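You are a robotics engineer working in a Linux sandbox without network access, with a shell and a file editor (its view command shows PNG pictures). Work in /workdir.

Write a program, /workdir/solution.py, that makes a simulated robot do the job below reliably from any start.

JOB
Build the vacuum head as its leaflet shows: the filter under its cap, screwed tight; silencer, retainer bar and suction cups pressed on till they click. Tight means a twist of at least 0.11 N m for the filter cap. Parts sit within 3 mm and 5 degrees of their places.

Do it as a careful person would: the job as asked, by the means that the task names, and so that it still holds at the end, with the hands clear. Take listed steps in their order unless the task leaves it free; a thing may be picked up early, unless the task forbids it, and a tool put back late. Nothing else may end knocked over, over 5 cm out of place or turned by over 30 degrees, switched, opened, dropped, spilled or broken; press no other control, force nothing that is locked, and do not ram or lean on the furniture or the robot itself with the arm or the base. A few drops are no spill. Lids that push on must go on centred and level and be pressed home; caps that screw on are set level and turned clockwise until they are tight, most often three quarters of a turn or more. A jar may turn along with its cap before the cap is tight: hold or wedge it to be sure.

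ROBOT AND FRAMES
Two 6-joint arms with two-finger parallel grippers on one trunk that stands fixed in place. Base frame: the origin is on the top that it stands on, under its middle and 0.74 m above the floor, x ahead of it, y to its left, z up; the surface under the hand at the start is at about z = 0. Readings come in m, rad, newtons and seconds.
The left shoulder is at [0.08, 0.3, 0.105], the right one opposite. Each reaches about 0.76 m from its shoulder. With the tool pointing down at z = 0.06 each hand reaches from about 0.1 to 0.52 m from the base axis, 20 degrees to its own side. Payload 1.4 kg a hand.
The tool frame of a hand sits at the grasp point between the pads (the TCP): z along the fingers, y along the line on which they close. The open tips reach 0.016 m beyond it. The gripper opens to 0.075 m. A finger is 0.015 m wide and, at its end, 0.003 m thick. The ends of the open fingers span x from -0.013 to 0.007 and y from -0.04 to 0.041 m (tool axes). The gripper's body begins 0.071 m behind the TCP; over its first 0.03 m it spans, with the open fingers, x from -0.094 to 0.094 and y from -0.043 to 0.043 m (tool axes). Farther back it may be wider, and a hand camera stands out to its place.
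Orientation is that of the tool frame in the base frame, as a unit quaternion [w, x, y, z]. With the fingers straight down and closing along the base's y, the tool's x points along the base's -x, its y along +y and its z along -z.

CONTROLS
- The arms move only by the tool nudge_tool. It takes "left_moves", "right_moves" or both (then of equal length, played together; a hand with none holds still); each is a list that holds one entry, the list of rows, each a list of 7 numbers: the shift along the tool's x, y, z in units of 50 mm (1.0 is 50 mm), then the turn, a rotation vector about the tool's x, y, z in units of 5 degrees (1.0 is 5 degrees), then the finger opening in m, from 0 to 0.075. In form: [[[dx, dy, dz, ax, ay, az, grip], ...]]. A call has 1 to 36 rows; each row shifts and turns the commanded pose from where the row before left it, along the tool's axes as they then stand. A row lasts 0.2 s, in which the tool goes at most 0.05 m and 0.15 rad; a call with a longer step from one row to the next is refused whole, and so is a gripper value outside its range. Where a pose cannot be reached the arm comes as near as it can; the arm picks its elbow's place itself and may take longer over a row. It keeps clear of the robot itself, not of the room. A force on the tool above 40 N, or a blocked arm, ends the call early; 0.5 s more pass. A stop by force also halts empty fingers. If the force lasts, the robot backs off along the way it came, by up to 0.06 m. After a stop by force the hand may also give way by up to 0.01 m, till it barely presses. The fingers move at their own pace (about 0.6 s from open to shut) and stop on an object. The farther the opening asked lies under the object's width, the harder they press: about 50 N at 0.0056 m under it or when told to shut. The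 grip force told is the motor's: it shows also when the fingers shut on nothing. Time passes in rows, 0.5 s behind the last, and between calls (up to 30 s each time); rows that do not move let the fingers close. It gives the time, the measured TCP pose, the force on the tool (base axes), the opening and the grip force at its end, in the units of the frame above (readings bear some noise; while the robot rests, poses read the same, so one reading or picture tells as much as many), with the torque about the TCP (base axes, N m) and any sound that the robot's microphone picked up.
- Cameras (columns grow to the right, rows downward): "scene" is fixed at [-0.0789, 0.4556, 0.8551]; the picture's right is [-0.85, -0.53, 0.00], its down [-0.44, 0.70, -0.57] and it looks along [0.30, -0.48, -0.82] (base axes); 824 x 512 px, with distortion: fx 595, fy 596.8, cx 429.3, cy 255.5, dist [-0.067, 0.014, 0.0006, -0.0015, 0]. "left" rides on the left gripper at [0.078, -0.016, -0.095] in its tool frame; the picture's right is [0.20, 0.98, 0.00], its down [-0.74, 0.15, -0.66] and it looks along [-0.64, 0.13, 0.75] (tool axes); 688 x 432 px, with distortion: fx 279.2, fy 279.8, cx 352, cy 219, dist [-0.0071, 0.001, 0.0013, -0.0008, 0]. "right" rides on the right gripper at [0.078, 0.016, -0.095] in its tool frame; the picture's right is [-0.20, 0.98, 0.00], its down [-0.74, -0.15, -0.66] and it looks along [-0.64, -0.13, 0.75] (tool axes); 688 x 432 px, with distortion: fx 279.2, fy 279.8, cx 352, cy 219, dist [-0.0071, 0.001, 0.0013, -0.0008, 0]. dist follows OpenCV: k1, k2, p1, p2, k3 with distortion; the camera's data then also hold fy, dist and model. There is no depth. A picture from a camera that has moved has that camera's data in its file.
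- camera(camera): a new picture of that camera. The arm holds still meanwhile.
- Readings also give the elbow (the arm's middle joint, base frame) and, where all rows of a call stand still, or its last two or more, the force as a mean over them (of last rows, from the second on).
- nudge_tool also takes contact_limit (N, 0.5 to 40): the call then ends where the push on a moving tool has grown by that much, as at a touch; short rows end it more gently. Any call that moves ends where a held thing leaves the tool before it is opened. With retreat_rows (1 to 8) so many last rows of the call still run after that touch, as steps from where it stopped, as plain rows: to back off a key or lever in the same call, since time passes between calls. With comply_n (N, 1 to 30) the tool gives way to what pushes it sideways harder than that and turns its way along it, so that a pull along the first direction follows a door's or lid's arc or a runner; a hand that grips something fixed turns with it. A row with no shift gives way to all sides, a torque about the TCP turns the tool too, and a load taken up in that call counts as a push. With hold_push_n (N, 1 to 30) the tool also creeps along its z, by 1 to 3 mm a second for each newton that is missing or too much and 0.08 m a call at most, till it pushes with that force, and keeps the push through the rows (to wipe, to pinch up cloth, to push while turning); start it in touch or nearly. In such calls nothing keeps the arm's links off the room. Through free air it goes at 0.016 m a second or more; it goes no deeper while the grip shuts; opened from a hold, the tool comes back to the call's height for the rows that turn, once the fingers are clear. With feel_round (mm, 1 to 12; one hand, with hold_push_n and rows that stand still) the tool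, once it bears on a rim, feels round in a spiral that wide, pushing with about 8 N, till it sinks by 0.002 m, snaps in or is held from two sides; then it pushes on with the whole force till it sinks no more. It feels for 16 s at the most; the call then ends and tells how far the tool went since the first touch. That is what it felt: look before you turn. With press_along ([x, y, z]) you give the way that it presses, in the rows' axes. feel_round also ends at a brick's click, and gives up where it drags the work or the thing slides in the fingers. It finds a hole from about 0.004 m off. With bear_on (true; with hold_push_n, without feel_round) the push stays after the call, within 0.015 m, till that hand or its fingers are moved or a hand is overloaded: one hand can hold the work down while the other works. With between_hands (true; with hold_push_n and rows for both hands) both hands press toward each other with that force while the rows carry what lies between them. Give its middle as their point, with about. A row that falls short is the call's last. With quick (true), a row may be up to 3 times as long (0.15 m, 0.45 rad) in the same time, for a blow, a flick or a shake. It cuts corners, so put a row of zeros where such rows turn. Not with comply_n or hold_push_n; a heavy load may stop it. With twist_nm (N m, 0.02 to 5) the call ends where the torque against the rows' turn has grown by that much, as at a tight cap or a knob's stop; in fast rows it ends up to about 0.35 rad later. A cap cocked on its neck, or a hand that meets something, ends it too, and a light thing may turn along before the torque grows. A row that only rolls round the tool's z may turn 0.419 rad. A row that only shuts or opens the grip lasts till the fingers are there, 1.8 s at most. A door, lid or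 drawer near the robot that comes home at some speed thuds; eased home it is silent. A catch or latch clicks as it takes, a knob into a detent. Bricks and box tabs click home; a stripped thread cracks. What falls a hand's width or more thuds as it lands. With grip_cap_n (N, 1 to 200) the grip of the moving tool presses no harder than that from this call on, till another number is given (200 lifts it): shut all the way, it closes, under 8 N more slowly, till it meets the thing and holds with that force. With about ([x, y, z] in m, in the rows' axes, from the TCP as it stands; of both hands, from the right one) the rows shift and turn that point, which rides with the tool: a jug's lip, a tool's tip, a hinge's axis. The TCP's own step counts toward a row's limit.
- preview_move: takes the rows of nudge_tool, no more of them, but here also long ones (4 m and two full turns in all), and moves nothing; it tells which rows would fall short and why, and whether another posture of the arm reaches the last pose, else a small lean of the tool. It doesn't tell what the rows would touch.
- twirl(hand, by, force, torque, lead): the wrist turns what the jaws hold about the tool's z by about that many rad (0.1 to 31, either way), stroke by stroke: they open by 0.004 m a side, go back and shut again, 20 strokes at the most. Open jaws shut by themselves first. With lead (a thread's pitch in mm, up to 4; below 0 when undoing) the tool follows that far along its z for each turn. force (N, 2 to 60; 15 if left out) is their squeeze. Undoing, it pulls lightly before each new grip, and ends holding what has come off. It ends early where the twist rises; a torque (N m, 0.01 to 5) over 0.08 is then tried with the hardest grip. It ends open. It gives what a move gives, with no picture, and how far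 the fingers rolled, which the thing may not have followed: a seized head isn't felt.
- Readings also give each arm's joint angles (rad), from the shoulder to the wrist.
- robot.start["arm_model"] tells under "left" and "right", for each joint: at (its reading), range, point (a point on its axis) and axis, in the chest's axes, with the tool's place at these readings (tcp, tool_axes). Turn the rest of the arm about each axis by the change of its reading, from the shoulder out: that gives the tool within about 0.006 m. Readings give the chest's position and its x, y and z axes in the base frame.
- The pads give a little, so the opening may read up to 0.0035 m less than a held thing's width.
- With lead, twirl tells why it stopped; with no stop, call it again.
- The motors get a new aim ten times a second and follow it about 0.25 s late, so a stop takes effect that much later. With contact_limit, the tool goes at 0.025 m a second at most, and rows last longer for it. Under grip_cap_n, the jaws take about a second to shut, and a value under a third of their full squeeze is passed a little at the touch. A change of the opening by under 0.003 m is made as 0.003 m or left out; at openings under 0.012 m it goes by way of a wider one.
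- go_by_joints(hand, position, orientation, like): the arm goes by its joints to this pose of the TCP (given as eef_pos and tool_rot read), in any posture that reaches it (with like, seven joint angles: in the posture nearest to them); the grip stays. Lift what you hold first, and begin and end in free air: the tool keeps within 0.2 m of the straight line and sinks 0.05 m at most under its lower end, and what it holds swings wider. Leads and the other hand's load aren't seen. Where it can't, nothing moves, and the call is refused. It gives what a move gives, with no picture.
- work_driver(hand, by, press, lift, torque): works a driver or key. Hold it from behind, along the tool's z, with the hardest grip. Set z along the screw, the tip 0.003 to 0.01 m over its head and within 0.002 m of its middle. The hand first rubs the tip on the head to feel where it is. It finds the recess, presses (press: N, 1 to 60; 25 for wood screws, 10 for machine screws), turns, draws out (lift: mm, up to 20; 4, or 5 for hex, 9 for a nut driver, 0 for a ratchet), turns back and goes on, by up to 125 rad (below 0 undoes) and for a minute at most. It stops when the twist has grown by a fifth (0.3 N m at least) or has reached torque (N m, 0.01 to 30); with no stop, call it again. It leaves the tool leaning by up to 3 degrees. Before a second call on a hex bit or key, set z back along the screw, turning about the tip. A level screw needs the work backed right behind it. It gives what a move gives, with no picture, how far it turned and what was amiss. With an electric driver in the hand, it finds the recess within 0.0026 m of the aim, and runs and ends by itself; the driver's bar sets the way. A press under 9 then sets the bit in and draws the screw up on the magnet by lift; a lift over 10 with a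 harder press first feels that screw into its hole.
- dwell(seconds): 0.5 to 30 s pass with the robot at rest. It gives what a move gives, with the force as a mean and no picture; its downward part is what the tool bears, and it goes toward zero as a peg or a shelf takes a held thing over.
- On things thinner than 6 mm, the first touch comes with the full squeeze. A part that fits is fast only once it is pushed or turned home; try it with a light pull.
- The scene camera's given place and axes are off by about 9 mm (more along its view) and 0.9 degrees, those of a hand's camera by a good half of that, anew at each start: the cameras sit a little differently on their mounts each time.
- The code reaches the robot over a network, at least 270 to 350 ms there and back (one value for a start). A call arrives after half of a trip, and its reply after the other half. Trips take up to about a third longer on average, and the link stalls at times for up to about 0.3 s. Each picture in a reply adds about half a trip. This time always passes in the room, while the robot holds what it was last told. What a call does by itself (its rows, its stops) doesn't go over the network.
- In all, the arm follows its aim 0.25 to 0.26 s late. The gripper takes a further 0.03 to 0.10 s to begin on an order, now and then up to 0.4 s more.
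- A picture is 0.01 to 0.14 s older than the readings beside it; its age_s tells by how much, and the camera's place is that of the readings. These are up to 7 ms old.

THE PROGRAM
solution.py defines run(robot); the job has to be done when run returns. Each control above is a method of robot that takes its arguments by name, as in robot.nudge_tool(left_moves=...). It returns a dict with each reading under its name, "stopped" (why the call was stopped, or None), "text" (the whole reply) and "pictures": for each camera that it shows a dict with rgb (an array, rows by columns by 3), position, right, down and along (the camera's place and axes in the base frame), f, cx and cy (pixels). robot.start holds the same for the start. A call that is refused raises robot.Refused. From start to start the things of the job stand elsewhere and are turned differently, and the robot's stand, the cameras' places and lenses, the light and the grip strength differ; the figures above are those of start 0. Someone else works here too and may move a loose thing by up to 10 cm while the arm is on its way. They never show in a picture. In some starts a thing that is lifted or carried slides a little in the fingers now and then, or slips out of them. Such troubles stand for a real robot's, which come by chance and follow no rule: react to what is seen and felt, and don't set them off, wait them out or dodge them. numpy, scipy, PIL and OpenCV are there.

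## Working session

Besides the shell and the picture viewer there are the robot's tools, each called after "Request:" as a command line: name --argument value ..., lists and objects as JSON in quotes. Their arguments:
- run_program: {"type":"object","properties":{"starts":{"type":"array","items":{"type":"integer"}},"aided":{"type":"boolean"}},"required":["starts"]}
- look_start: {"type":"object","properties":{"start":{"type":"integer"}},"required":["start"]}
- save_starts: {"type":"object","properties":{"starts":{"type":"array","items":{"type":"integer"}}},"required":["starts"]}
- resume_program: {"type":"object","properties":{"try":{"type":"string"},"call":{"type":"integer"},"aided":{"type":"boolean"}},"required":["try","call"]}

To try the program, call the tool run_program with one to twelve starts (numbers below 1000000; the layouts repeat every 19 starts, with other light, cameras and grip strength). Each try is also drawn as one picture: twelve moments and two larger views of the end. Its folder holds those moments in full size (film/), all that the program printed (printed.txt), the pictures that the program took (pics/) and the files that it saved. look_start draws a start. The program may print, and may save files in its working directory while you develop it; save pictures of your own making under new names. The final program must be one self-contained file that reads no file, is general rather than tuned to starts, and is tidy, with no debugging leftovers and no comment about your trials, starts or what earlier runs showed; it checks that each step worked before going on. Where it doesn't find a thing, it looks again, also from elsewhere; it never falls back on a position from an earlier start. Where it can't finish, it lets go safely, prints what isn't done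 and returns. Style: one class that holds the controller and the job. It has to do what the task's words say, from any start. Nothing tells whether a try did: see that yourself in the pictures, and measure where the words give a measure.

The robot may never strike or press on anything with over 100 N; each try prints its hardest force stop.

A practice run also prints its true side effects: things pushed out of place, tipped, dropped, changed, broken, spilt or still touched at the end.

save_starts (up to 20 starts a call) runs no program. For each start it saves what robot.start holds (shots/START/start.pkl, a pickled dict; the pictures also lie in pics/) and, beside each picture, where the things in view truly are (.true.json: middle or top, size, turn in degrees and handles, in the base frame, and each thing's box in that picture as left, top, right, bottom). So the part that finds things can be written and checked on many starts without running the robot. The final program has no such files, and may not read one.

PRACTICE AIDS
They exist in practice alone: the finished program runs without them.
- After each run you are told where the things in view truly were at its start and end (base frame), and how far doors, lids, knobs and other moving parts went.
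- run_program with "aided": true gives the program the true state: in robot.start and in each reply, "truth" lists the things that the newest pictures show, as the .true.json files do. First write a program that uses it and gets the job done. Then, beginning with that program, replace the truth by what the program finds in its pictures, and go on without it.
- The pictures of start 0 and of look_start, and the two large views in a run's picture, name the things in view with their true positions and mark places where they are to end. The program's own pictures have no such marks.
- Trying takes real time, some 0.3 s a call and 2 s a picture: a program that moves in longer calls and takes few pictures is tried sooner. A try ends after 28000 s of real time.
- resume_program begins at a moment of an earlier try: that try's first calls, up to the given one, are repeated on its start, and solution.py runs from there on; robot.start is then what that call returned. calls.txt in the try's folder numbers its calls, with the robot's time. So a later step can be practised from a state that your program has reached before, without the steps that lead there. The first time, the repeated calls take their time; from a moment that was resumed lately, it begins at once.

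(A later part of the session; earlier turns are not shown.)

View /workdir/tmp/m0.png

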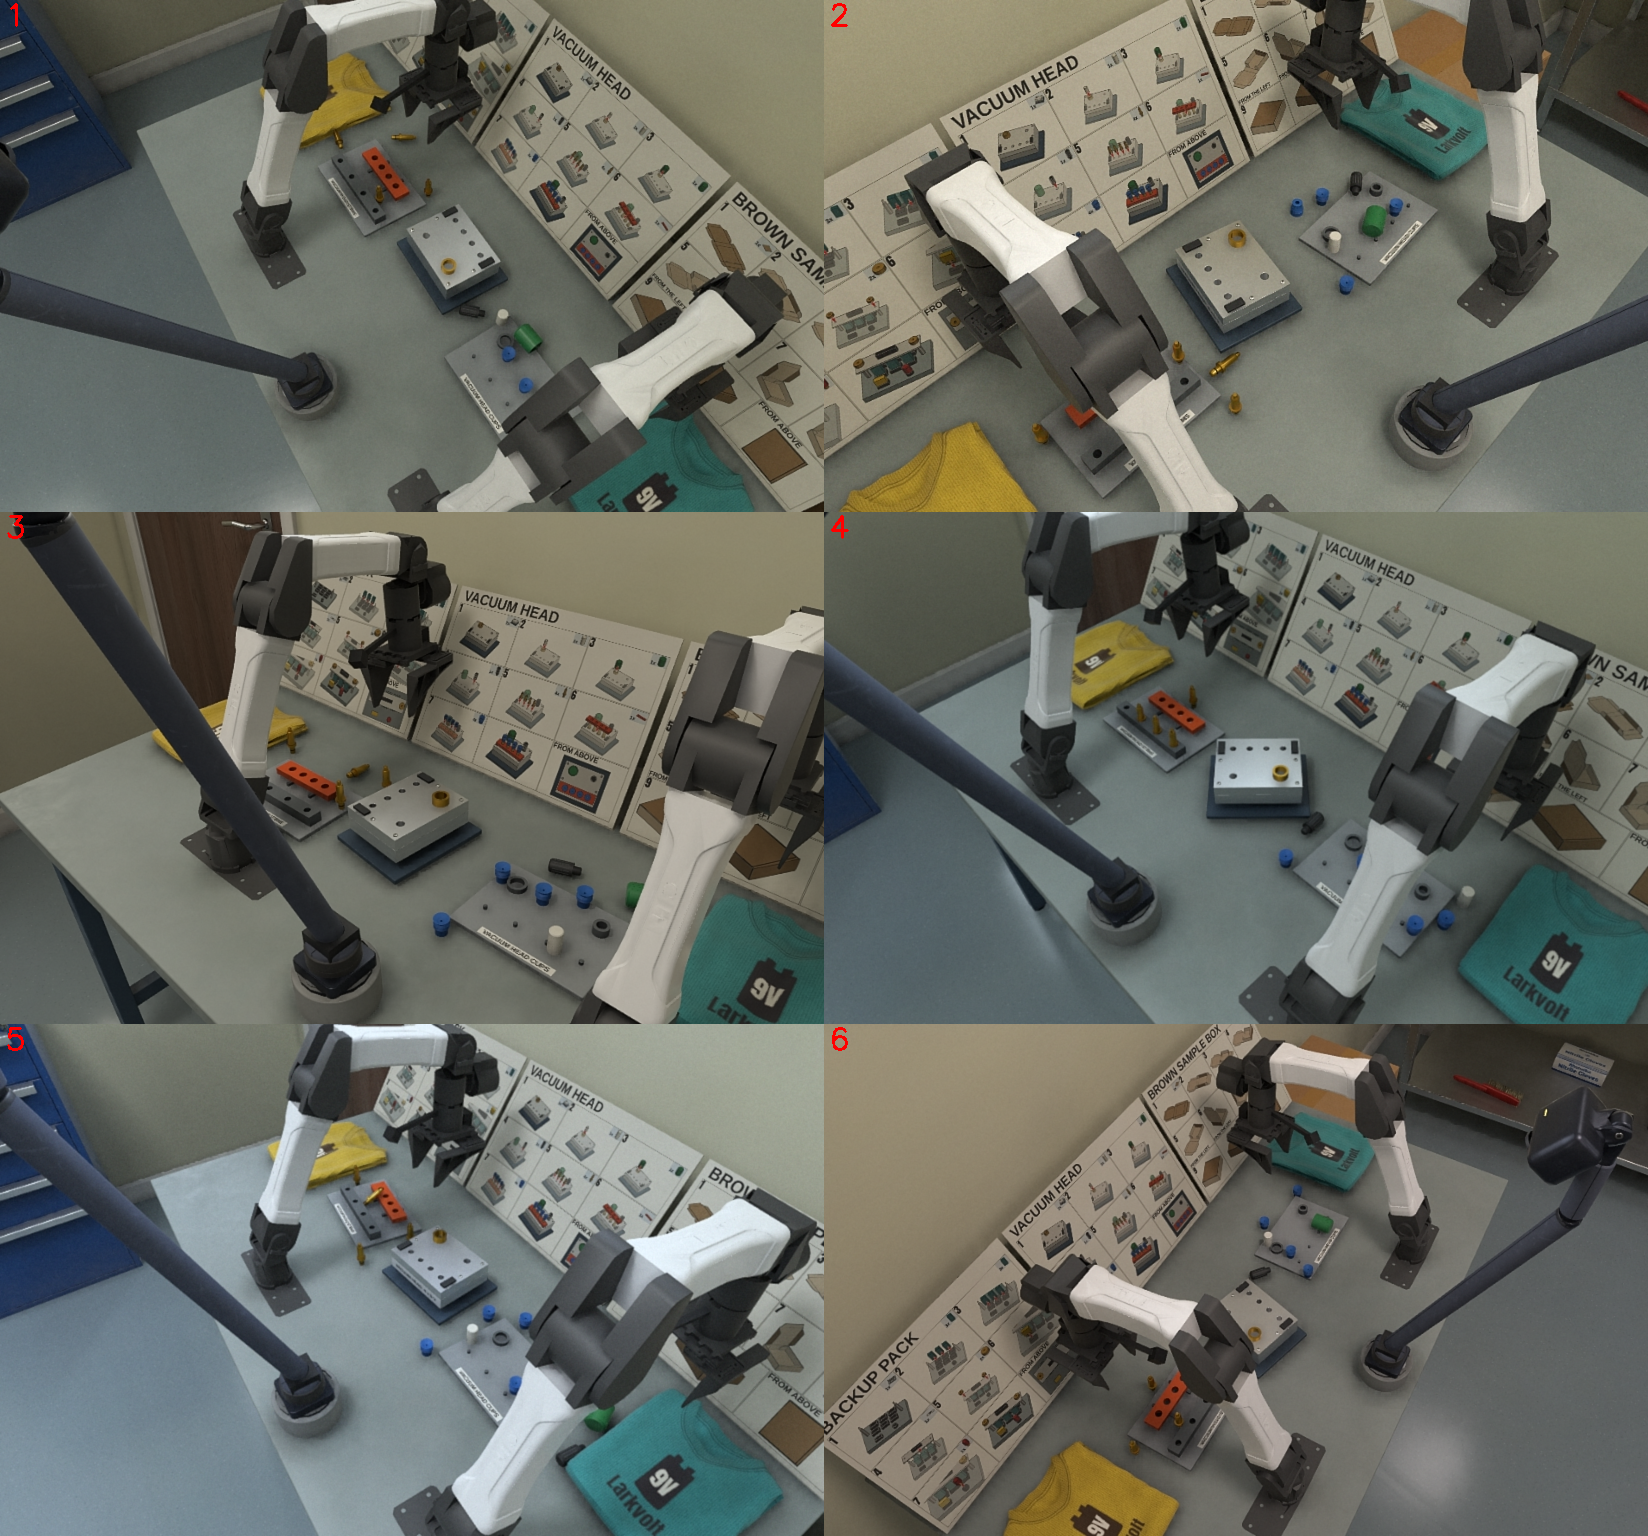

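View /workdir/tmp/m1.png

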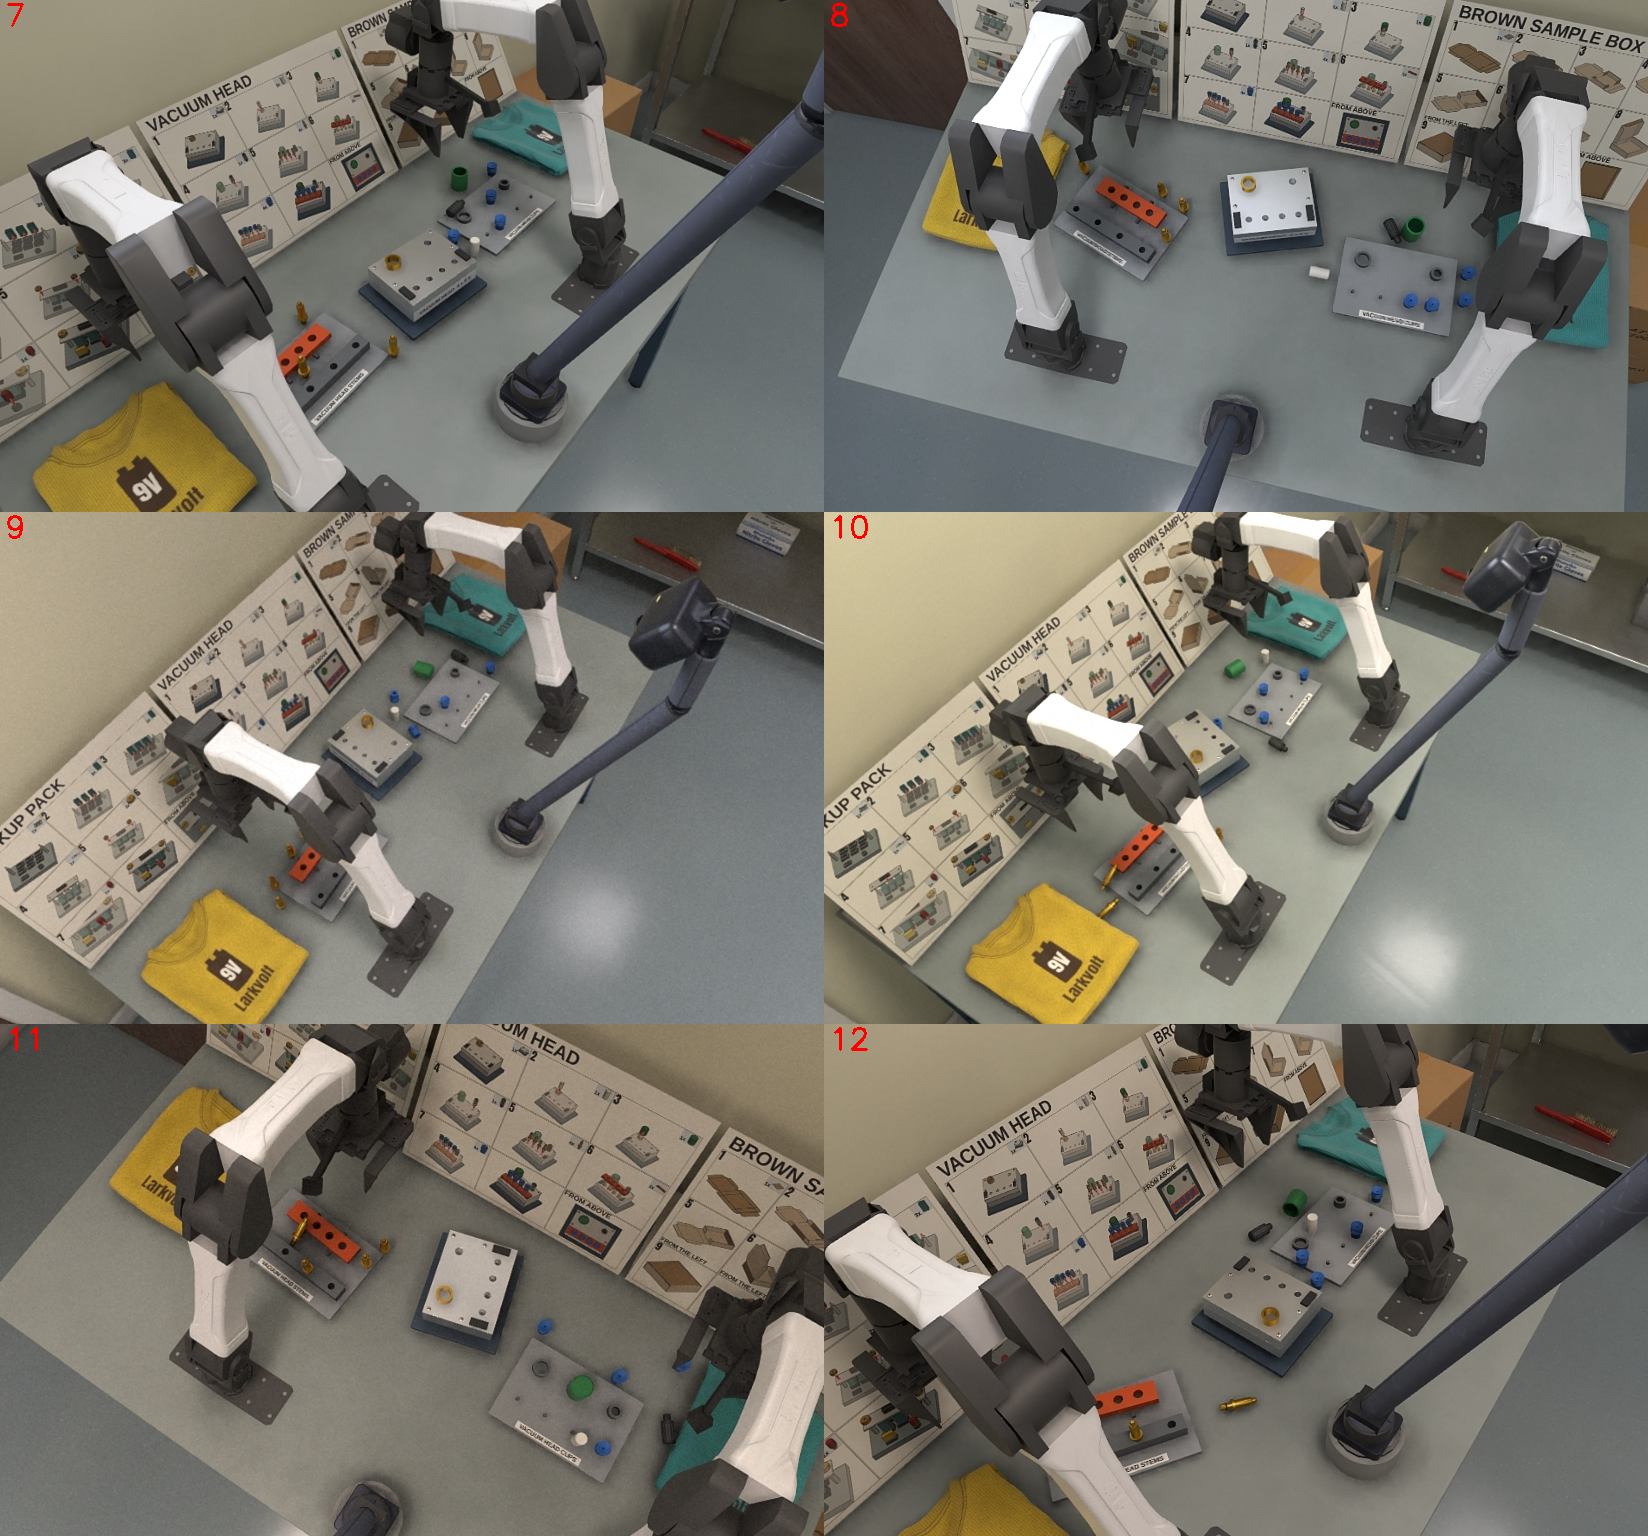

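View /workdir/tmp/m2.png

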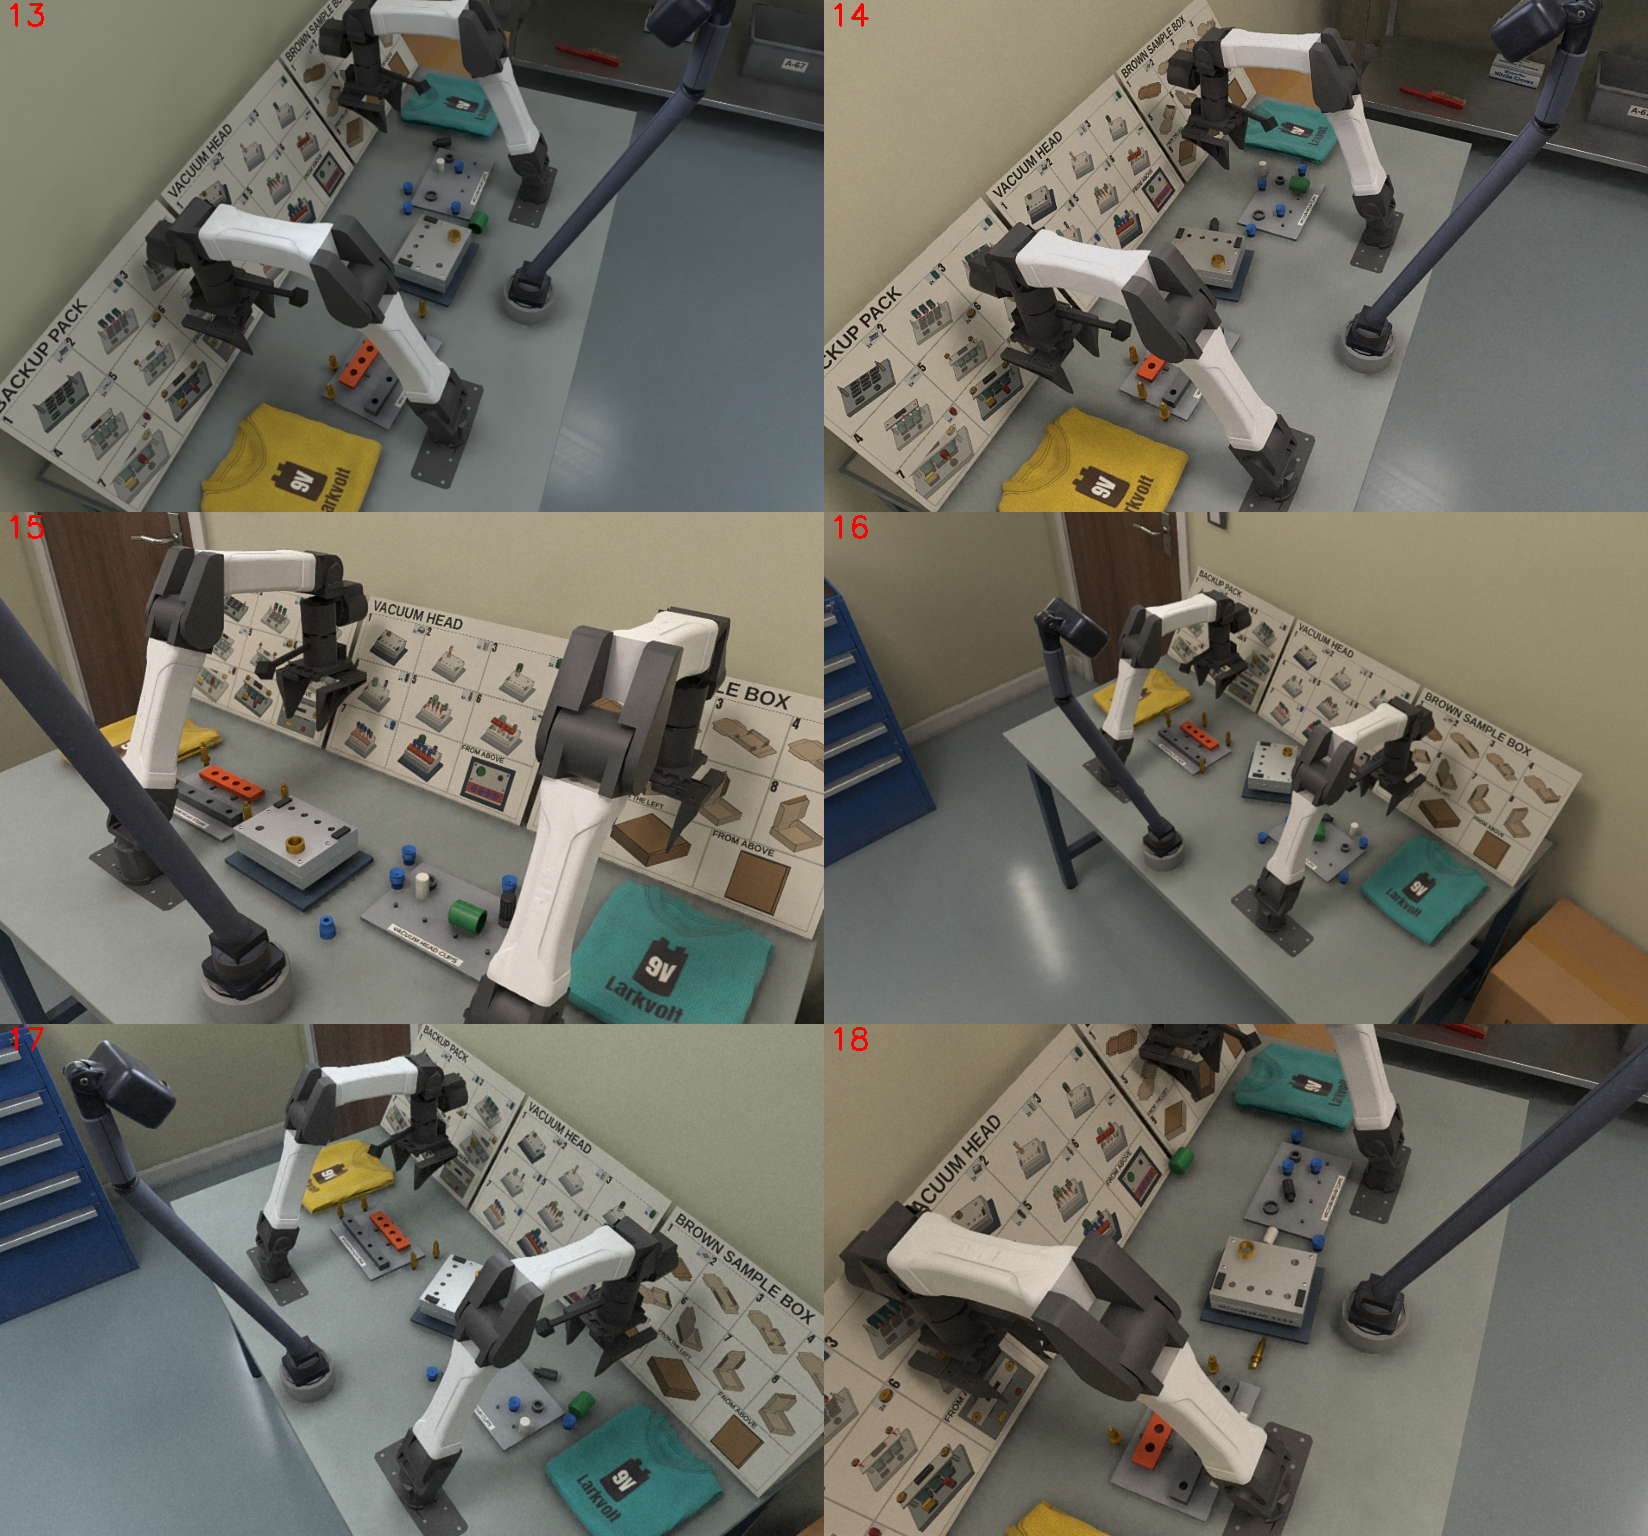

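```bash
cd /workdir; cat > solution.py <<'EOF'
import numpy as np, os, sys
from scipy.spatial.transform import Rotation as Rot
def q2R(q): return Rot.from_quat([q[1],q[2],q[3],q[0]]).as_matrix()
def R2q(R):
    q=Rot.from_matrix(R).as_quat(); return [float(q[3]),float(q[0]),float(q[1]),float(q[2])]
DOWN=np.diag([-1.,1,-1])
def ori(yaw,pitch):
    return Rot.from_euler('z',yaw,degrees=True).as_matrix()@Rot.from_euler('y',-pitch,degrees=True).as_matrix()@DOWN
def run(robot):
    print(os.getcwd(), sys.version, [a for a in dir(robot) if not a.startswith('_')])
    def go(h,p,R):
        try:
            r=robot.go_by_joints(hand=h,position=list(map(float,p)),orientation=R2q(R))
            print('GO',h,p,r[h+'_eef_pos'],np.degrees(Rot.from_matrix(R.T@q2R(r[h+'_tool_rot'])).as_rotvec()).round(1),r['time'],r['stopped'])
            return r
        except robot.Refused as e: print('refused',e)
    r=go('right',[0.40,-0.2,0.25],ori(10,30)); print(r['text'])
    r=robot.camera(camera='right'); print(r['text'], r.keys())
    go('right',[0.44,-0.03,0.24],ori(20,25)); robot.camera(camera='right')
    go('right',[0.46,0.05,0.26],ori(25,25)); robot.camera(camera='right')
    go('right',[0.46,-0.09,0.26],ori(10,25)); robot.camera(camera='right')
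    go('right',[0.44,-0.09,0.18],ori(10,25)); robot.camera(camera='right')
    go('right',[0.44,0.05,0.18],ori(20,25)); robot.camera(camera='right')
    go('right',[0.30,-0.0,0.15],ori(40,0)); robot.camera(camera='right')
    go('right',[0.30,-0.0,0.12],ori(40,-25)); robot.camera(camera='right')
    go('right',[0.30,-0.22,0.12],ori(10,0)); robot.camera(camera='right')
    go('right',[0.32,-0.22,0.07],ori(10,0)); robot.camera(camera='right')
    go('left',[0.28,0.25,0.12],ori(-10,0)); robot.camera(camera='left')
    go('left',[0.21,0.16,0.08],ori(-40,0)); robot.camera(camera='left')
    r=robot.nudge_tool(left_moves=[[[0,0,0,0,0,0,0.075]]]); print(r['text'], r['pictures'].keys())
    r=robot.nudge_tool(left_moves=[[[0,0,-0.5,0,0,0,0.03]]]); print(r['text'], r['pictures'].keys())
    r=robot.preview_move(left_moves=[[[0,0,-0.5,0,0,0,0.03]]]); print(r)
EOF
```

```text
(no output)
```

Request:
run_program --starts '[0]' --aided true

```text
start 0: the program ran to its end; ended at 19 s after 27 calls; force stops 0; side effects: none; picture: runs/003_start0/film.png
truly, at the start (base frame, m): vacuum head body middle [0.314, 0.008, 0.039], turned -6.0 degrees; cup stem middle [0.156, 0.168, 0.027], turned -162.0 degrees; cup stem middle [0.264, 0.373, 0.027], turned -146.0 degrees; cup stem middle [0.209, 0.141, 0.027], turned 53.0 degrees; air filter middle [0.166, -0.107, 0.017], turned 59.0 degrees; retainer bar middle [0.275, 0.26, 0.02], turned -90.0 degrees; suction cup middle [0.246, -0.334, 0.012], turned 97.0 degrees; suction cup middle [0.293, -0.102, 0.012], turned -73.0 degrees; suction cup middle [0.221, -0.22, 0.02], turned -141.0 degrees; suction cup middle [0.274, -0.203, 0.02], turned 91.0 degrees; filter cap middle [0.321, -0.252, 0.022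], turned -3.0 degrees; silencer middle [0.354, -0.19, 0.01], turned -161.0 degrees; stem board middle [0.24, 0.26, 0.013], turned -90.0 degrees; box leaflet middle [0.571, -0.412, 0.133], turned -90.0 degrees; cup board middle [0.24, -0.22, 0.01], turned -90.0 degrees; backup pack leaflet middle [0.571, 0.452, 0.133], turned -90.0 degrees
truly, at the end (base frame, m): vacuum head body middle [0.314, 0.008, 0.039], turned -6.0 degrees; cup stem middle [0.156, 0.168, 0.027], turned -162.0 degrees; cup stem middle [0.264, 0.373, 0.027], turned -146.0 degrees; cup stem middle [0.33, 0.185, 0.027], turned 172.0 degrees; cup stem middle [0.209, 0.141, 0.027], turned 53.0 degrees; air filter middle [0.166, -0.107, 0.017], turned 59.0 degrees; retainer bar middle [0.275, 0.26, 0.02], turned -90.0 degrees; suction cup middle [0.246, -0.334, 0.012], turned 97.0 degrees; suction cup middle [0.293, -0.102, 0.012], turned -73.0 degrees; suction cup middle [0.221, -0.22, 0.02], turned -141.0 degrees; suction cup middle [0.274, -0.203, 0.02], turned 91.0 degrees; filter cap middle [0.321, -0.252, 0.022], turned -3.0 degrees; silencer middle [0.354, -0.19, 0.01], turned -161.0 degrees; cup board middle [0.24, -0.22, 0.01], turned -90.0 degrees; stem board middle [0.24, 0.26, 0.013], turned -90.0 degrees; teal t-shirt middle [0.315, -0.481, 0.011], its own corners (two of the hem, then the upper outer ends) [[0.435, -0.457, 0.013], [0.433, -0.522, 0.009], [0.347, -0.551, 0.009], [0.348, -0.408, 0.011]], the middle of its top edge [0.44, -0.478, 0.008], 28% lying open
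in reach': '', 'truth': [{'name': 'vacuum head body', 'centre': [0.314, 0.008, 0.039], 'size': [0.17, 0.14, 0.077], 'yaw': -6.0, 'tilt': 0, 'foot_top_z': [0.0, 0.077]}, {'name': 'cup stem', 'centre': [0.156, 0.168, 0.027], 'size': [0.017, 0.017, 0.053], 'yaw': -162.0, 'tilt': 0, 'foot_top_z': [0.0, 0.053]}, {'name': 'cup stem', 'centre': [0.264, 0.373, 0.027], 'size': [0.017, 0.017, 0.053], 'yaw': -146.0, 'tilt': 0, 'foot_top_z': [0.0, 0.053]}, {'name': 'cup stem', 'centre': [0.209, 0.141, 0.027], 'size': [0.017, 0.017, 0.053], 'yaw': 53.0, 'tilt': 0, 'foot_top_z': [0.0, 0.053]}, {'name': 'air filter', 'centre': [0.166, -0.107, 0.017], 'size': [0.018, 0.018, 0.034], 'yaw': 59.0, 'tilt': 0, 'foot_top_z': [0.0, 0.034]}, {'name': 'retainer bar', 'centre': [0.275, 0.26, 0.02], 'size': [0.134, 0.032, 0.011], 'yaw': -90.0, 'tilt': 0, 'foot_top_z': [0.014, 0.025]}, {'name': 'suction cup', 'centre': [0.246, -0.334, 0.012], 'size': [0.021, 0.021, 0.024], 'yaw': 97.0, 'tilt': 0, 'foot_top_z': [0.0, 0.024]}, {'name': 'suction cup', 'centre': [0.293, -0.102, 0.012], 'size': [0.021, 0.021, 0.024], 'yaw': -73.0, 'tilt': 0, 'foot_top_z': [0.0, 0.024]}, {'name': 'suction cup', 'centre': [0.221, -0.22, 0.02], 'size': [0.021, 0.021, 0.024], 'yaw': -141.0, 'tilt': 0, 'foot_top_z': [0.008, 0.032]}, {'name': 'suction cup', 'centre': [0.274, -0.203, 0.02], 'size': [0.021, 0.021, 0.024], 'yaw': 91.0, 'tilt': 0, 'foot_top_z': [0.008, 0.032]}, {'name': 'filter cap', 'centre': [0.321, -0.252, 0.022], 'size': [0.034, 0.034, 0.041], 'yaw': -3.0, 'tilt': 73, 'foot_top_z': [0.0, 0.045]}, {'name': 'silencer', 'centre': [0.354, -0.19, 0.01], 'size': [0.02, 0.02, 0.045], 'yaw': -161.0, 'tilt': 90, 'foot_top_z': [-0.002, 0.022]}, {'name': 'cup board', 'centre': [0.24, -0.22, 0.01], 'size': [0.2, 0.14, 0.02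], 'yaw': -90.0, 'tilt': 0, 'foot_top_z': [0.0, 0.02]}, {'name': 'stem board', 'centre': [0.24, 0.26, 0.013], 'size': [0.2, 0.14, 0.026], 'yaw': -90.0, 'tilt': 0, 'foot_top_z': [0.0, 0.026]}, {'name': 'teal t-shirt', 'centre': [0.315, -0.481, 0.011], 'corners': [[0.206, -0.387, 0.014], [0.204, -0.579, 0.01], [0.428, -0.586, 0.009], [0.427, -0.38, 0.007]], 'top_z': 0.032, 'own_corners': [[0.435, -0.457, 0.013], [0.433, -0.522, 0.009], [0.347, -0.551, 0.009], [0.348, -0.408, 0.011]], 'lies_open': 0.28, 'neck': [0.44, -0.478, 0.008]}, {'name': 'box leaflet', 'centre': [0.571, -0.412, 0.133], 'size': [0.42, 0.193, 0.265], 'yaw': -90.0, 'tilt': 0, 'foot_top_z': [0.0, 0.265]}], 'pictures': {}}
```

```bash
cd /workdir; ls runs/003_start0 runs/003_start0/pics | head -70; cut -c1-400 runs/003_start0/printed.txt | grep -v -E "elbow|chest|^left_|^right_" ; cat runs/003_start0/calls.txt | cut -c1-150 | head -8; sed -n 3,22p runs/003_start0/printed.txt
```

```text
runs/003_start0:
calls.txt
film
film.png
pics
printed.txt
solution.py

runs/003_start0/pics:
000_left.json
000_left.png
000_right.json
000_right.png
000_scene.json
000_scene.png
002_right.json
002_right.png
004_right.json
004_right.png
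006_right.json
006_right.png
008_right.json
008_right.png
011_right.json
011_right.png
013_right.json
013_right.png
015_right.json
015_right.png
017_right.json
017_right.png
019_right.json
019_right.png
022_right.json
022_right.png
024_left.json
024_left.png
026_left.json
026_left.png
/workdir/runs/003_start0 3.13.15 (main, Aug  5 2026, 12:25:43) [GCC 15.3.0] ['Refused', 'start']
GO right [0.4, -0.2, 0.25] [0.4012, -0.199, 0.2486] [-0.4  0.4 -0.2] 1.2 None
time: 1.2
taken dict_keys(['stopped', 'text', 'taken', 'truth', 'pictures'])
refused it found no way there; nothing moved
refused it found no way there; nothing moved
refused it found no way there; nothing moved
GO right [0.44, -0.09, 0.18] [0.4393, -0.0907, 0.1815] [-0.1 -0.1 -0.1] 5.5 None
refused it found no way there; nothing moved
refused it found no way there; nothing moved
refused it found no way there; nothing moved
GO right [0.3, -0.22, 0.12] [0.3009, -0.2206, 0.1203] [ 0.1 -0.1  0.2] 10.2 None
GO right [0.32, -0.22, 0.07] [0.3202, -0.2196, 0.0707] [ 0.2 -0.2  0.2] 11.8 None
GO left [0.28, 0.25, 0.12] [0.2796, 0.2497, 0.1199] [ 0.2  0.1 -0.1] 13.7 None
GO left [0.21, 0.16, 0.08] [0.2091, 0.1594, 0.0799] [ 0.1  0.1 -0.5] 15.7 None
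time: 17.3
left joints allow a turn about the tool's z of: [2.269, -2.094]
time: 18.8
left joints allow a turn about the tool's z of: [2.269, -2.094]
{'stopped': None, 'text': 'every row is in reach', 'every row is in reach': '', 'truth': [{'name': 'vacuum head body', 'centre': [0.314, 0.008, 0.039], 'size': [0.17, 0.14, 0.077], 'yaw': -6.0, 'tilt': 0, 'foot_top_z': [0.0, 0.077]}, {'name': 'cup stem', 'centre': [0.156, 0.168, 0.027], 'size': [0.017, 0.017, 0.053], 'yaw': -162.0, 'tilt': 0, 'foot_top_z': [0.0, 0.053]}, {'name': 'cup stem', 'cent
1 1.2 s go_by_joints
2 1.5 s camera
3 2.4 s camera
4 3.2 s camera
5 4.1 s camera
6 5.5 s go_by_joints
7 5.9 s camera
8 6.8 s camera
time: 1.2
left_eef_pos: [0.3996, 0.2976, 0.1134]
left_tool_rot: [0.004, -0.001, 1.0, -0.002]
left_ft_force: [1.1, -0.1, -0.4]
left_ft_torque: [-0.01, 0.0, -0.02]
left_gripper_width: 0.0751
left_gripper_force: 0.1
left_joint angles: [0.005, 0.429, 0.0, 1.347, 1.358, 1.567, 0.005]
left_elbow: [0.1902, 0.2989, 0.3453]
right_eef_pos: [0.4012, -0.199, 0.2486]
right_tool_rot: [0.254, -0.087, 0.963, 0.025]
right_ft_force: [-1.7, -0.2, -0.7]
right_ft_torque: [-0.01, -0.06, 0.0]
right_gripper_width: 0.0751
right_gripper_force: 0.0
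right_joint angles: [0.3, 0.112, 0.0, 1.237, 1.278, 1.627, 0.105]
right_elbow: [0.1071, -0.2851, 0.367]
chest position: [-0.0001, 0.0001, 0.105]
chest axes: [[1.0, 0.0, 0.0], [0.0, 1.0, 0.0], [0.0, 0.0, 1.0]]
taken dict_keys(['stopped', 'text', 'taken', 'truth', 'pictures'])
```

```bash
cd /workdir; cat > mont.py <<'EOF'
import sys,cv2,numpy as np,os
# usage: mont.py out cols scale files...
out,cols,sc=sys.argv[1],int(sys.argv[2]),float(sys.argv[3])
ims=[]
for f in sys.argv[4:]:
    rot=f.endswith('@'); f=f.rstrip('@')
    im=cv2.imread(f)
    if rot: im=np.ascontiguousarray(im[::-1,::-1])
    im=cv2.resize(im,None,fx=sc,fy=sc,interpolation=cv2.INTER_CUBIC if sc>1 else cv2.INTER_AREA)
    cv2.putText(im,os.path.basename(f)[:-4],(4,14),0,0.45,(0,0,255),1)
    ims.append(im)
h=max(i.shape[0] for i in ims); w=max(i.shape[1] for i in ims)
ims=[cv2.copyMakeBorder(i,0,h-i.shape[0],0,w-i.shape[1],0) for i in ims]
while len(ims)%cols: ims.append(np.zeros_like(ims[0]))
cv2.imwrite(out,np.vstack([np.hstack(ims[i:i+cols]) for i in range(0,len(ims),cols)]))
EOF
P=runs/003_start0/pics; python3 mont.py tmp/a.png 2 1.1 $P/002_right.png@ $P/011_right.png@ $P/019_right.png@ $P/022_right.png@ $P/024_left.png@ $P/026_left.png@
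```

```text
(no output)
```

View /workdir/tmp/a.png

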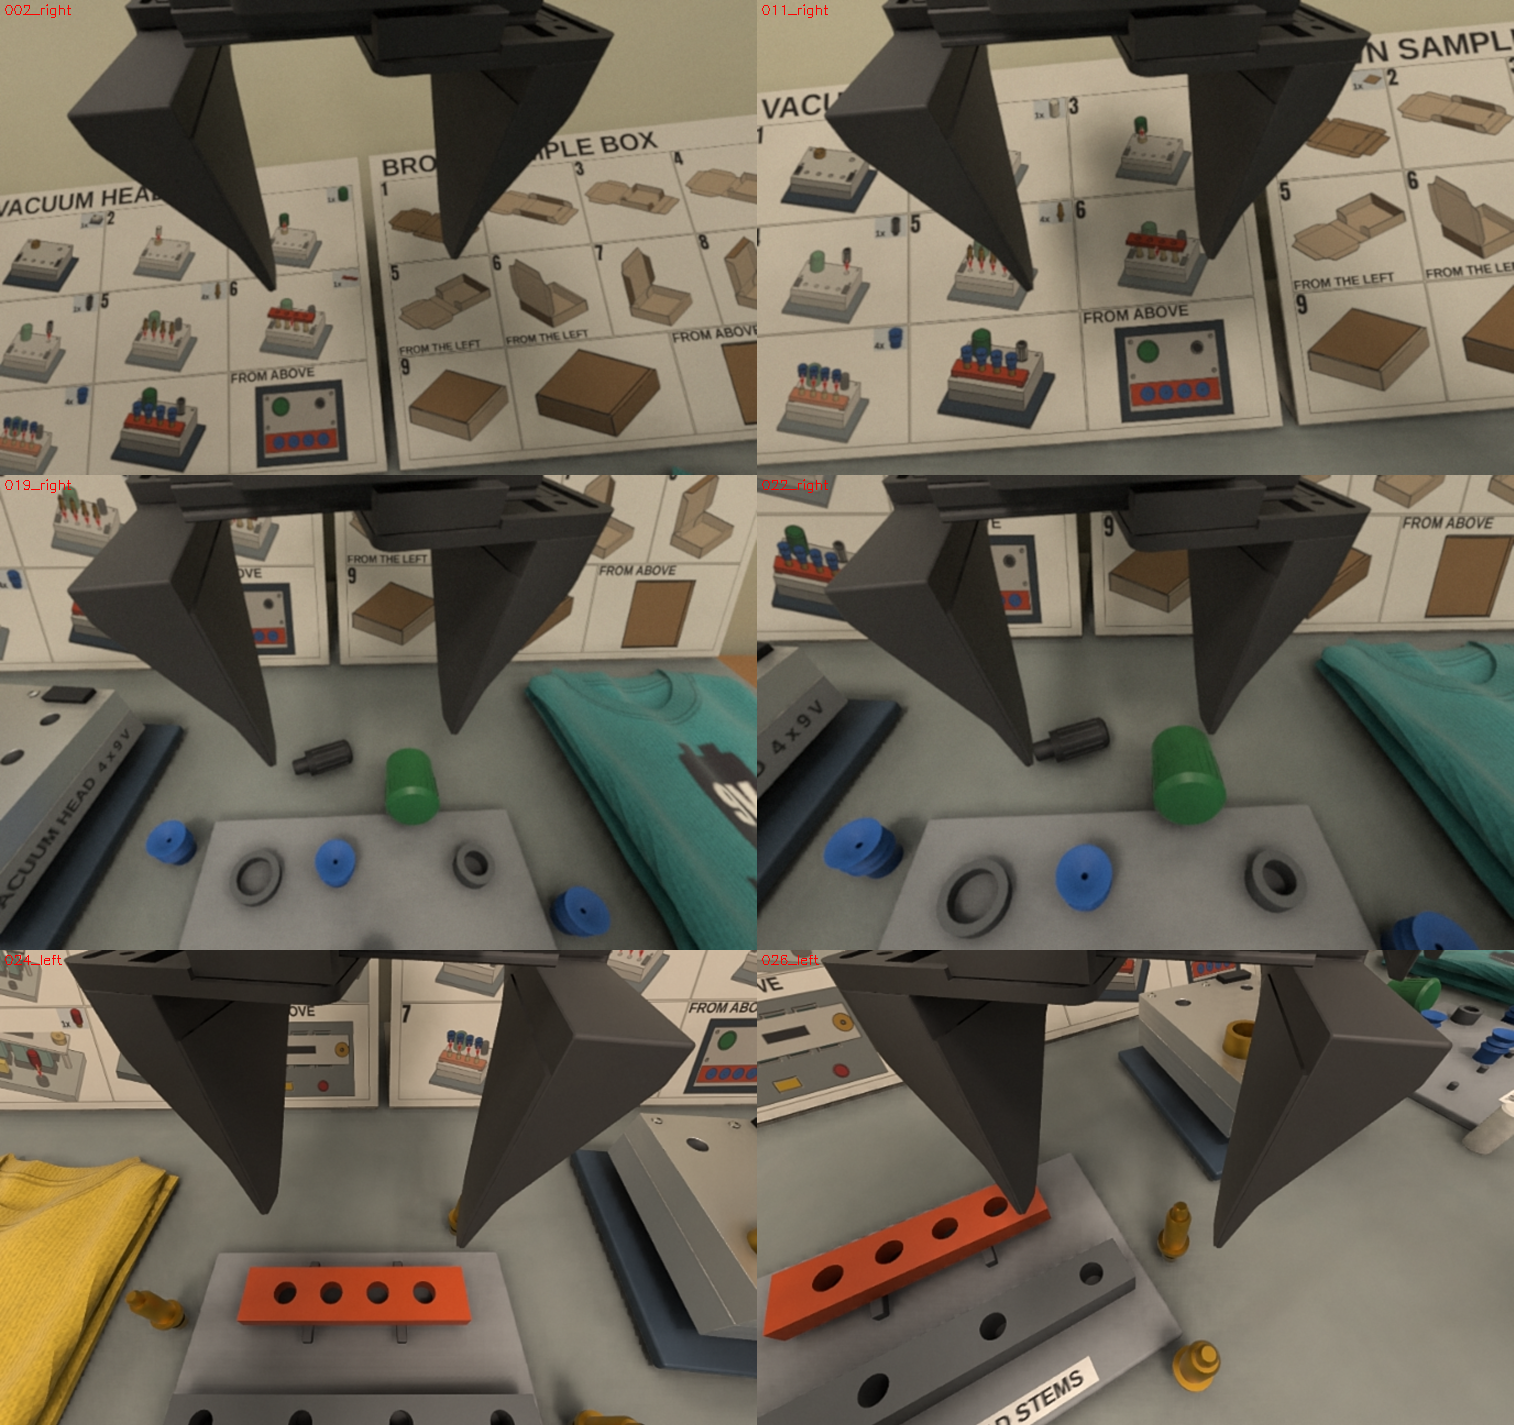

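```bash
cd /workdir; cat > kin.py <<'EOF'
import numpy as np, pickle
from scipy.spatial.transform import Rotation as Rot
def rv(v): return Rot.from_rotvec(v).as_matrix()
def q2R(q): return Rot.from_quat([q[1],q[2],q[3],q[0]]).as_matrix()
def R2q(R):
    q=Rot.from_matrix(R).as_quat(); return [float(q[3]),float(q[0]),float(q[1]),float(q[2])]
DOWN=np.diag([-1.,1,-1])
def rot(axis,a):
    x,y,z=axis; c,s=np.cos(a),np.sin(a); C=1-c
    return np.array([[c+x*x*C,x*y*C-z*s,x*z*C+y*s],[y*x*C+z*s,c+y*y*C,y*z*C-x*s],[z*x*C-y*s,z*y*C+x*s,c+z*z*C]])
class Arm:
    IDX=[0,1,3,4,5,6]
    def __init__(s,m,chest):
        I=s.IDX
        s.at=np.array(m['at'])[I]; s.lim=np.array(m['range'])[I]
        s.pt=np.array(m['point'])[I]+chest; ax=np.array(m['axis'])[I]; s.ax=ax/np.linalg.norm(ax,axis=1)[:,None]
        s.tcp=np.array(m['tcp'])+chest; s.R=np.array(m['tool_axes']).T
    def fk(s,q,jac=False):
        R=np.eye(3); t=np.zeros(3); P=[];A=[]
        for i in range(6):
            P.append(R@s.pt[i]+t); A.append(R@s.ax[i])
            r=rot(s.ax[i],q[i]-s.at[i]); t=t+R@(s.pt[i]-r@s.pt[i]); R=R@r
        p=R@s.tcp+t; Rt=R@s.R
        if not jac: return p,Rt
        P=np.array(P);A=np.array(A)
        return p,Rt,np.vstack([np.cross(A,p-P).T,A.T]),P
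    def ik(s,p,R,q0=None):
        q=np.array(s.at if q0 is None else q0,float)
        for it in range(40):
            pp,RR,J,_=s.fk(q,True)
            e=np.r_[p-pp,Rot.from_matrix(R@RR.T).as_rotvec()]
            if np.abs(e).max()<1e-5: break
            d=np.linalg.solve(J.T@J+1e-5*np.eye(6),J.T@e); q=q+d*min(1,0.5/np.abs(d).max())
        return q,np.abs(e).max(),np.minimum(q-s.lim[:,0],s.lim[:,1]-q)
def ori(yaw,pitch,roll=0):
    return rot([0,0,1],np.radians(yaw))@rot([0,1,0],-np.radians(pitch))@DOWN@rot([0,0,1],np.radians(roll))
if __name__=='__main__':
    np.set_printoptions(precision=3,suppress=True,linewidth=200)
    st=pickle.load(open('shots/0/start.pkl','rb'))
    a=Arm(st['arm_model']['right'],np.array(st['chest position']))
    print(a.fk(np.array([0.3, 0.112, 1.237, 1.278, 1.627, 0.105])))
    for p,y,pi in [([0.44,-0.03,0.24],20,25),([0.46,-0.09,0.26],10,25),([0.44,0.05,0.18],20,25),([0.3,0,0.15],40,0),([0.3,0,0.12],40,-25)]:
        print(p,a.ik(np.array(p),ori(y,pi)))
    # max z for tool pitch by radius
    for pitch in [-45,-30,-15,0,15,30,45,60,90]:
        out=[]
        for r in np.arange(0.1,0.66,0.05):
            zs=[]
            for z in np.arange(0.0,0.45,0.01):
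                q,e,m=a.ik(np.array([0.06+r,-0.3,z]),ori(0,pitch))
                if e<1e-3 and m.min()>0.0: zs.append(z)
            out.append('%2d:%2d-%2d'%(r*100+.5,min(zs)*100,max(zs)*100) if zs else '%2d:  -  '%(r*100+.5))
        print('%3d'%pitch,' '.join(out))
EOF
python3 kin.py
```

```text
(array([ 0.401, -0.199,  0.249]), array([[-0.855, -0.18 ,  0.486],
       [-0.155,  0.984,  0.092],
       [-0.495,  0.003, -0.869]]))
[0.44, -0.03, 0.24] (array([0.636, 0.619, 0.62 , 1.482, 1.691, 0.261]), np.float64(0.014593284447618926), array([2.383, 1.44 , 0.585, 0.054, 1.416, 1.798]))
[0.46, -0.09, 0.26] (array([0.505, 0.692, 0.381, 1.653, 1.708, 0.302]), np.float64(0.024061657900095595), array([ 2.514,  1.367,  0.346, -0.117,  1.398,  1.758]))
[0.44, 0.05, 0.18] (array([ 0.768,  1.166, -0.195,  1.768,  1.744,  0.384]), np.float64(0.013643008634723008), array([ 2.251,  0.894, -0.23 , -0.232,  1.363,  1.676]))
[0.3, 0, 0.15] (array([0.876, 0.695, 0.783, 1.664, 1.571, 0.178]), np.float64(2.524736341654593e-06), array([ 2.144,  1.365,  0.748, -0.128,  1.536,  1.882]))
[0.3, 0, 0.12] (array([ 0.852,  1.37 , -0.172,  2.375,  1.506,  0.14 ]), np.float64(0.021804643098600078), array([ 2.168,  0.69 , -0.206, -0.839,  1.471,  1.92 ]))
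-45 10: 0- 8 15: 0- 6 20: 0- 2 25:  -   30:  -   35:  -   40:  -   45:  -   50:  -   55:  -   60:  -   65:  -  
-30 10: 0-10 15: 0- 9 20: 0- 8 25: 0- 5 30: 0- 1 35:  -   40:  -   45:  -   50:  -   55:  -   60:  -   65:  -  
-15 10: 0-12 15: 0-13 20: 0-13 25: 0-12 30: 0- 9 35: 0- 6 40:  -   45:  -   50:  -   55:  -   60:  -   65:  -  
  0 10: 0-14 15: 0-16 20: 0-17 25: 0-17 30: 0-16 35: 0-14 40: 0-11 45: 0- 5 50:  -   55:  -   60:  -   65:  -  
 15 10: 0-18 15: 0-21 20: 0-23 25: 0-23 30: 0-23 35: 0-22 40: 0-20 45: 0-16 50: 0- 9 55:  -   60:  -   65:  -  
 30 10: 0-22 15: 0-26 20: 0-28 25: 0-30 30: 0-30 35: 0-30 40: 0-28 45: 0-25 50: 0-20 55: 0-13 60: 0- 1 65:  -  
 45 10: 6-28 15: 0-33 20: 0-36 25: 0-37 30: 0-37 35: 0-37 40: 0-35 45: 0-33 50: 0-28 55: 0-24 60: 0-17 65: 0- 6
 60 10:16-37 15:10-41 20: 4-43 25: 2-44 30: 0-44 35: 0-44 40: 0-42 45: 0-40 50: 0-37 55: 0-33 60: 0-28 65: 0-21
 90 10:31-44 15:28-44 20:22-44 25:15-44 30:14-44 35: 9-44 40: 8-44 45: 6-44 50: 2-44 55: 0-44 60: 0-44 65: 0-40
```

```bash
cd /workdir; grep -n -A12 "time: 17.3" runs/003_start0/printed.txt | cut -c1-200; grep -A8 "time: 18.8" runs/003_start0/printed.txt| cut -c1-200; tail -3 runs/003_start0/calls.txt; python3 -c "
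import cv2,numpy as np
a=cv2.imread('shots/15/pics/000_scene.png')[20:240,230:420]
b=cv2.imread('shots/8/pics/000_scene.png')[0:220,170:360]
c=cv2.imread('shots/13/pics/000_scene.png')[180:400,130:320]
cv2.imwrite('tmp/a.png',cv2.resize((np.hstack([a,b,c])/255.)**0.6*255,None,fx=2.6,fy=2.6,interpolation=cv2.INTER_CUBIC))"
```

```text
34:time: 17.3
35-left_eef_pos: [0.209, 0.1596, 0.0798]
36-left_tool_rot: [-0.002, 0.338, 0.941, -0.001]
37-left_ft_force: [0.3, 0.1, 0.1]
38-left_mean force: [-0.05, -0.33, -0.19]
39-left_ft_torque: [-0.02, 0.01, 0.0]
40-left_gripper_width: 0.0751
41-left_gripper_force: 0.1
42-left_joint angles: [0.742, -0.068, 0.0, 2.073, 1.141, 1.567, 0.052]
43-left_elbow: [0.0609, 0.2991, 0.368]
44-right_eef_pos: [0.3202, -0.22, 0.0703]
45-right_tool_rot: [0.002, -0.085, 0.996, -0.002]
46-right_ft_force: [-0.6, 0.8, 0.5]
time: 18.8
left_eef_pos: [0.2101, 0.1604, 0.1046]
left_tool_rot: [-0.001, 0.341, 0.94, 0.0]
left_ft_force: [-0.1, 0.1, -0.4]
left_ft_torque: [0.03, -0.01, 0.01]
left_gripper_width: 0.0296
left_gripper_force: 0.0
left_joint angles: [0.74, -0.082, 0.0, 1.986, 1.239, 1.571, 0.044]
left_elbow: [0.0591, 0.3011, 0.368]
19 17.3 s nudge_tool
20 18.8 s nudge_tool
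21 19.2 s preview_move[ WARN:0@0.068] global loadsave.cpp:1063 imwrite_ Unsupported depth image for selected encoder is fallbacked to CV_8U.
```

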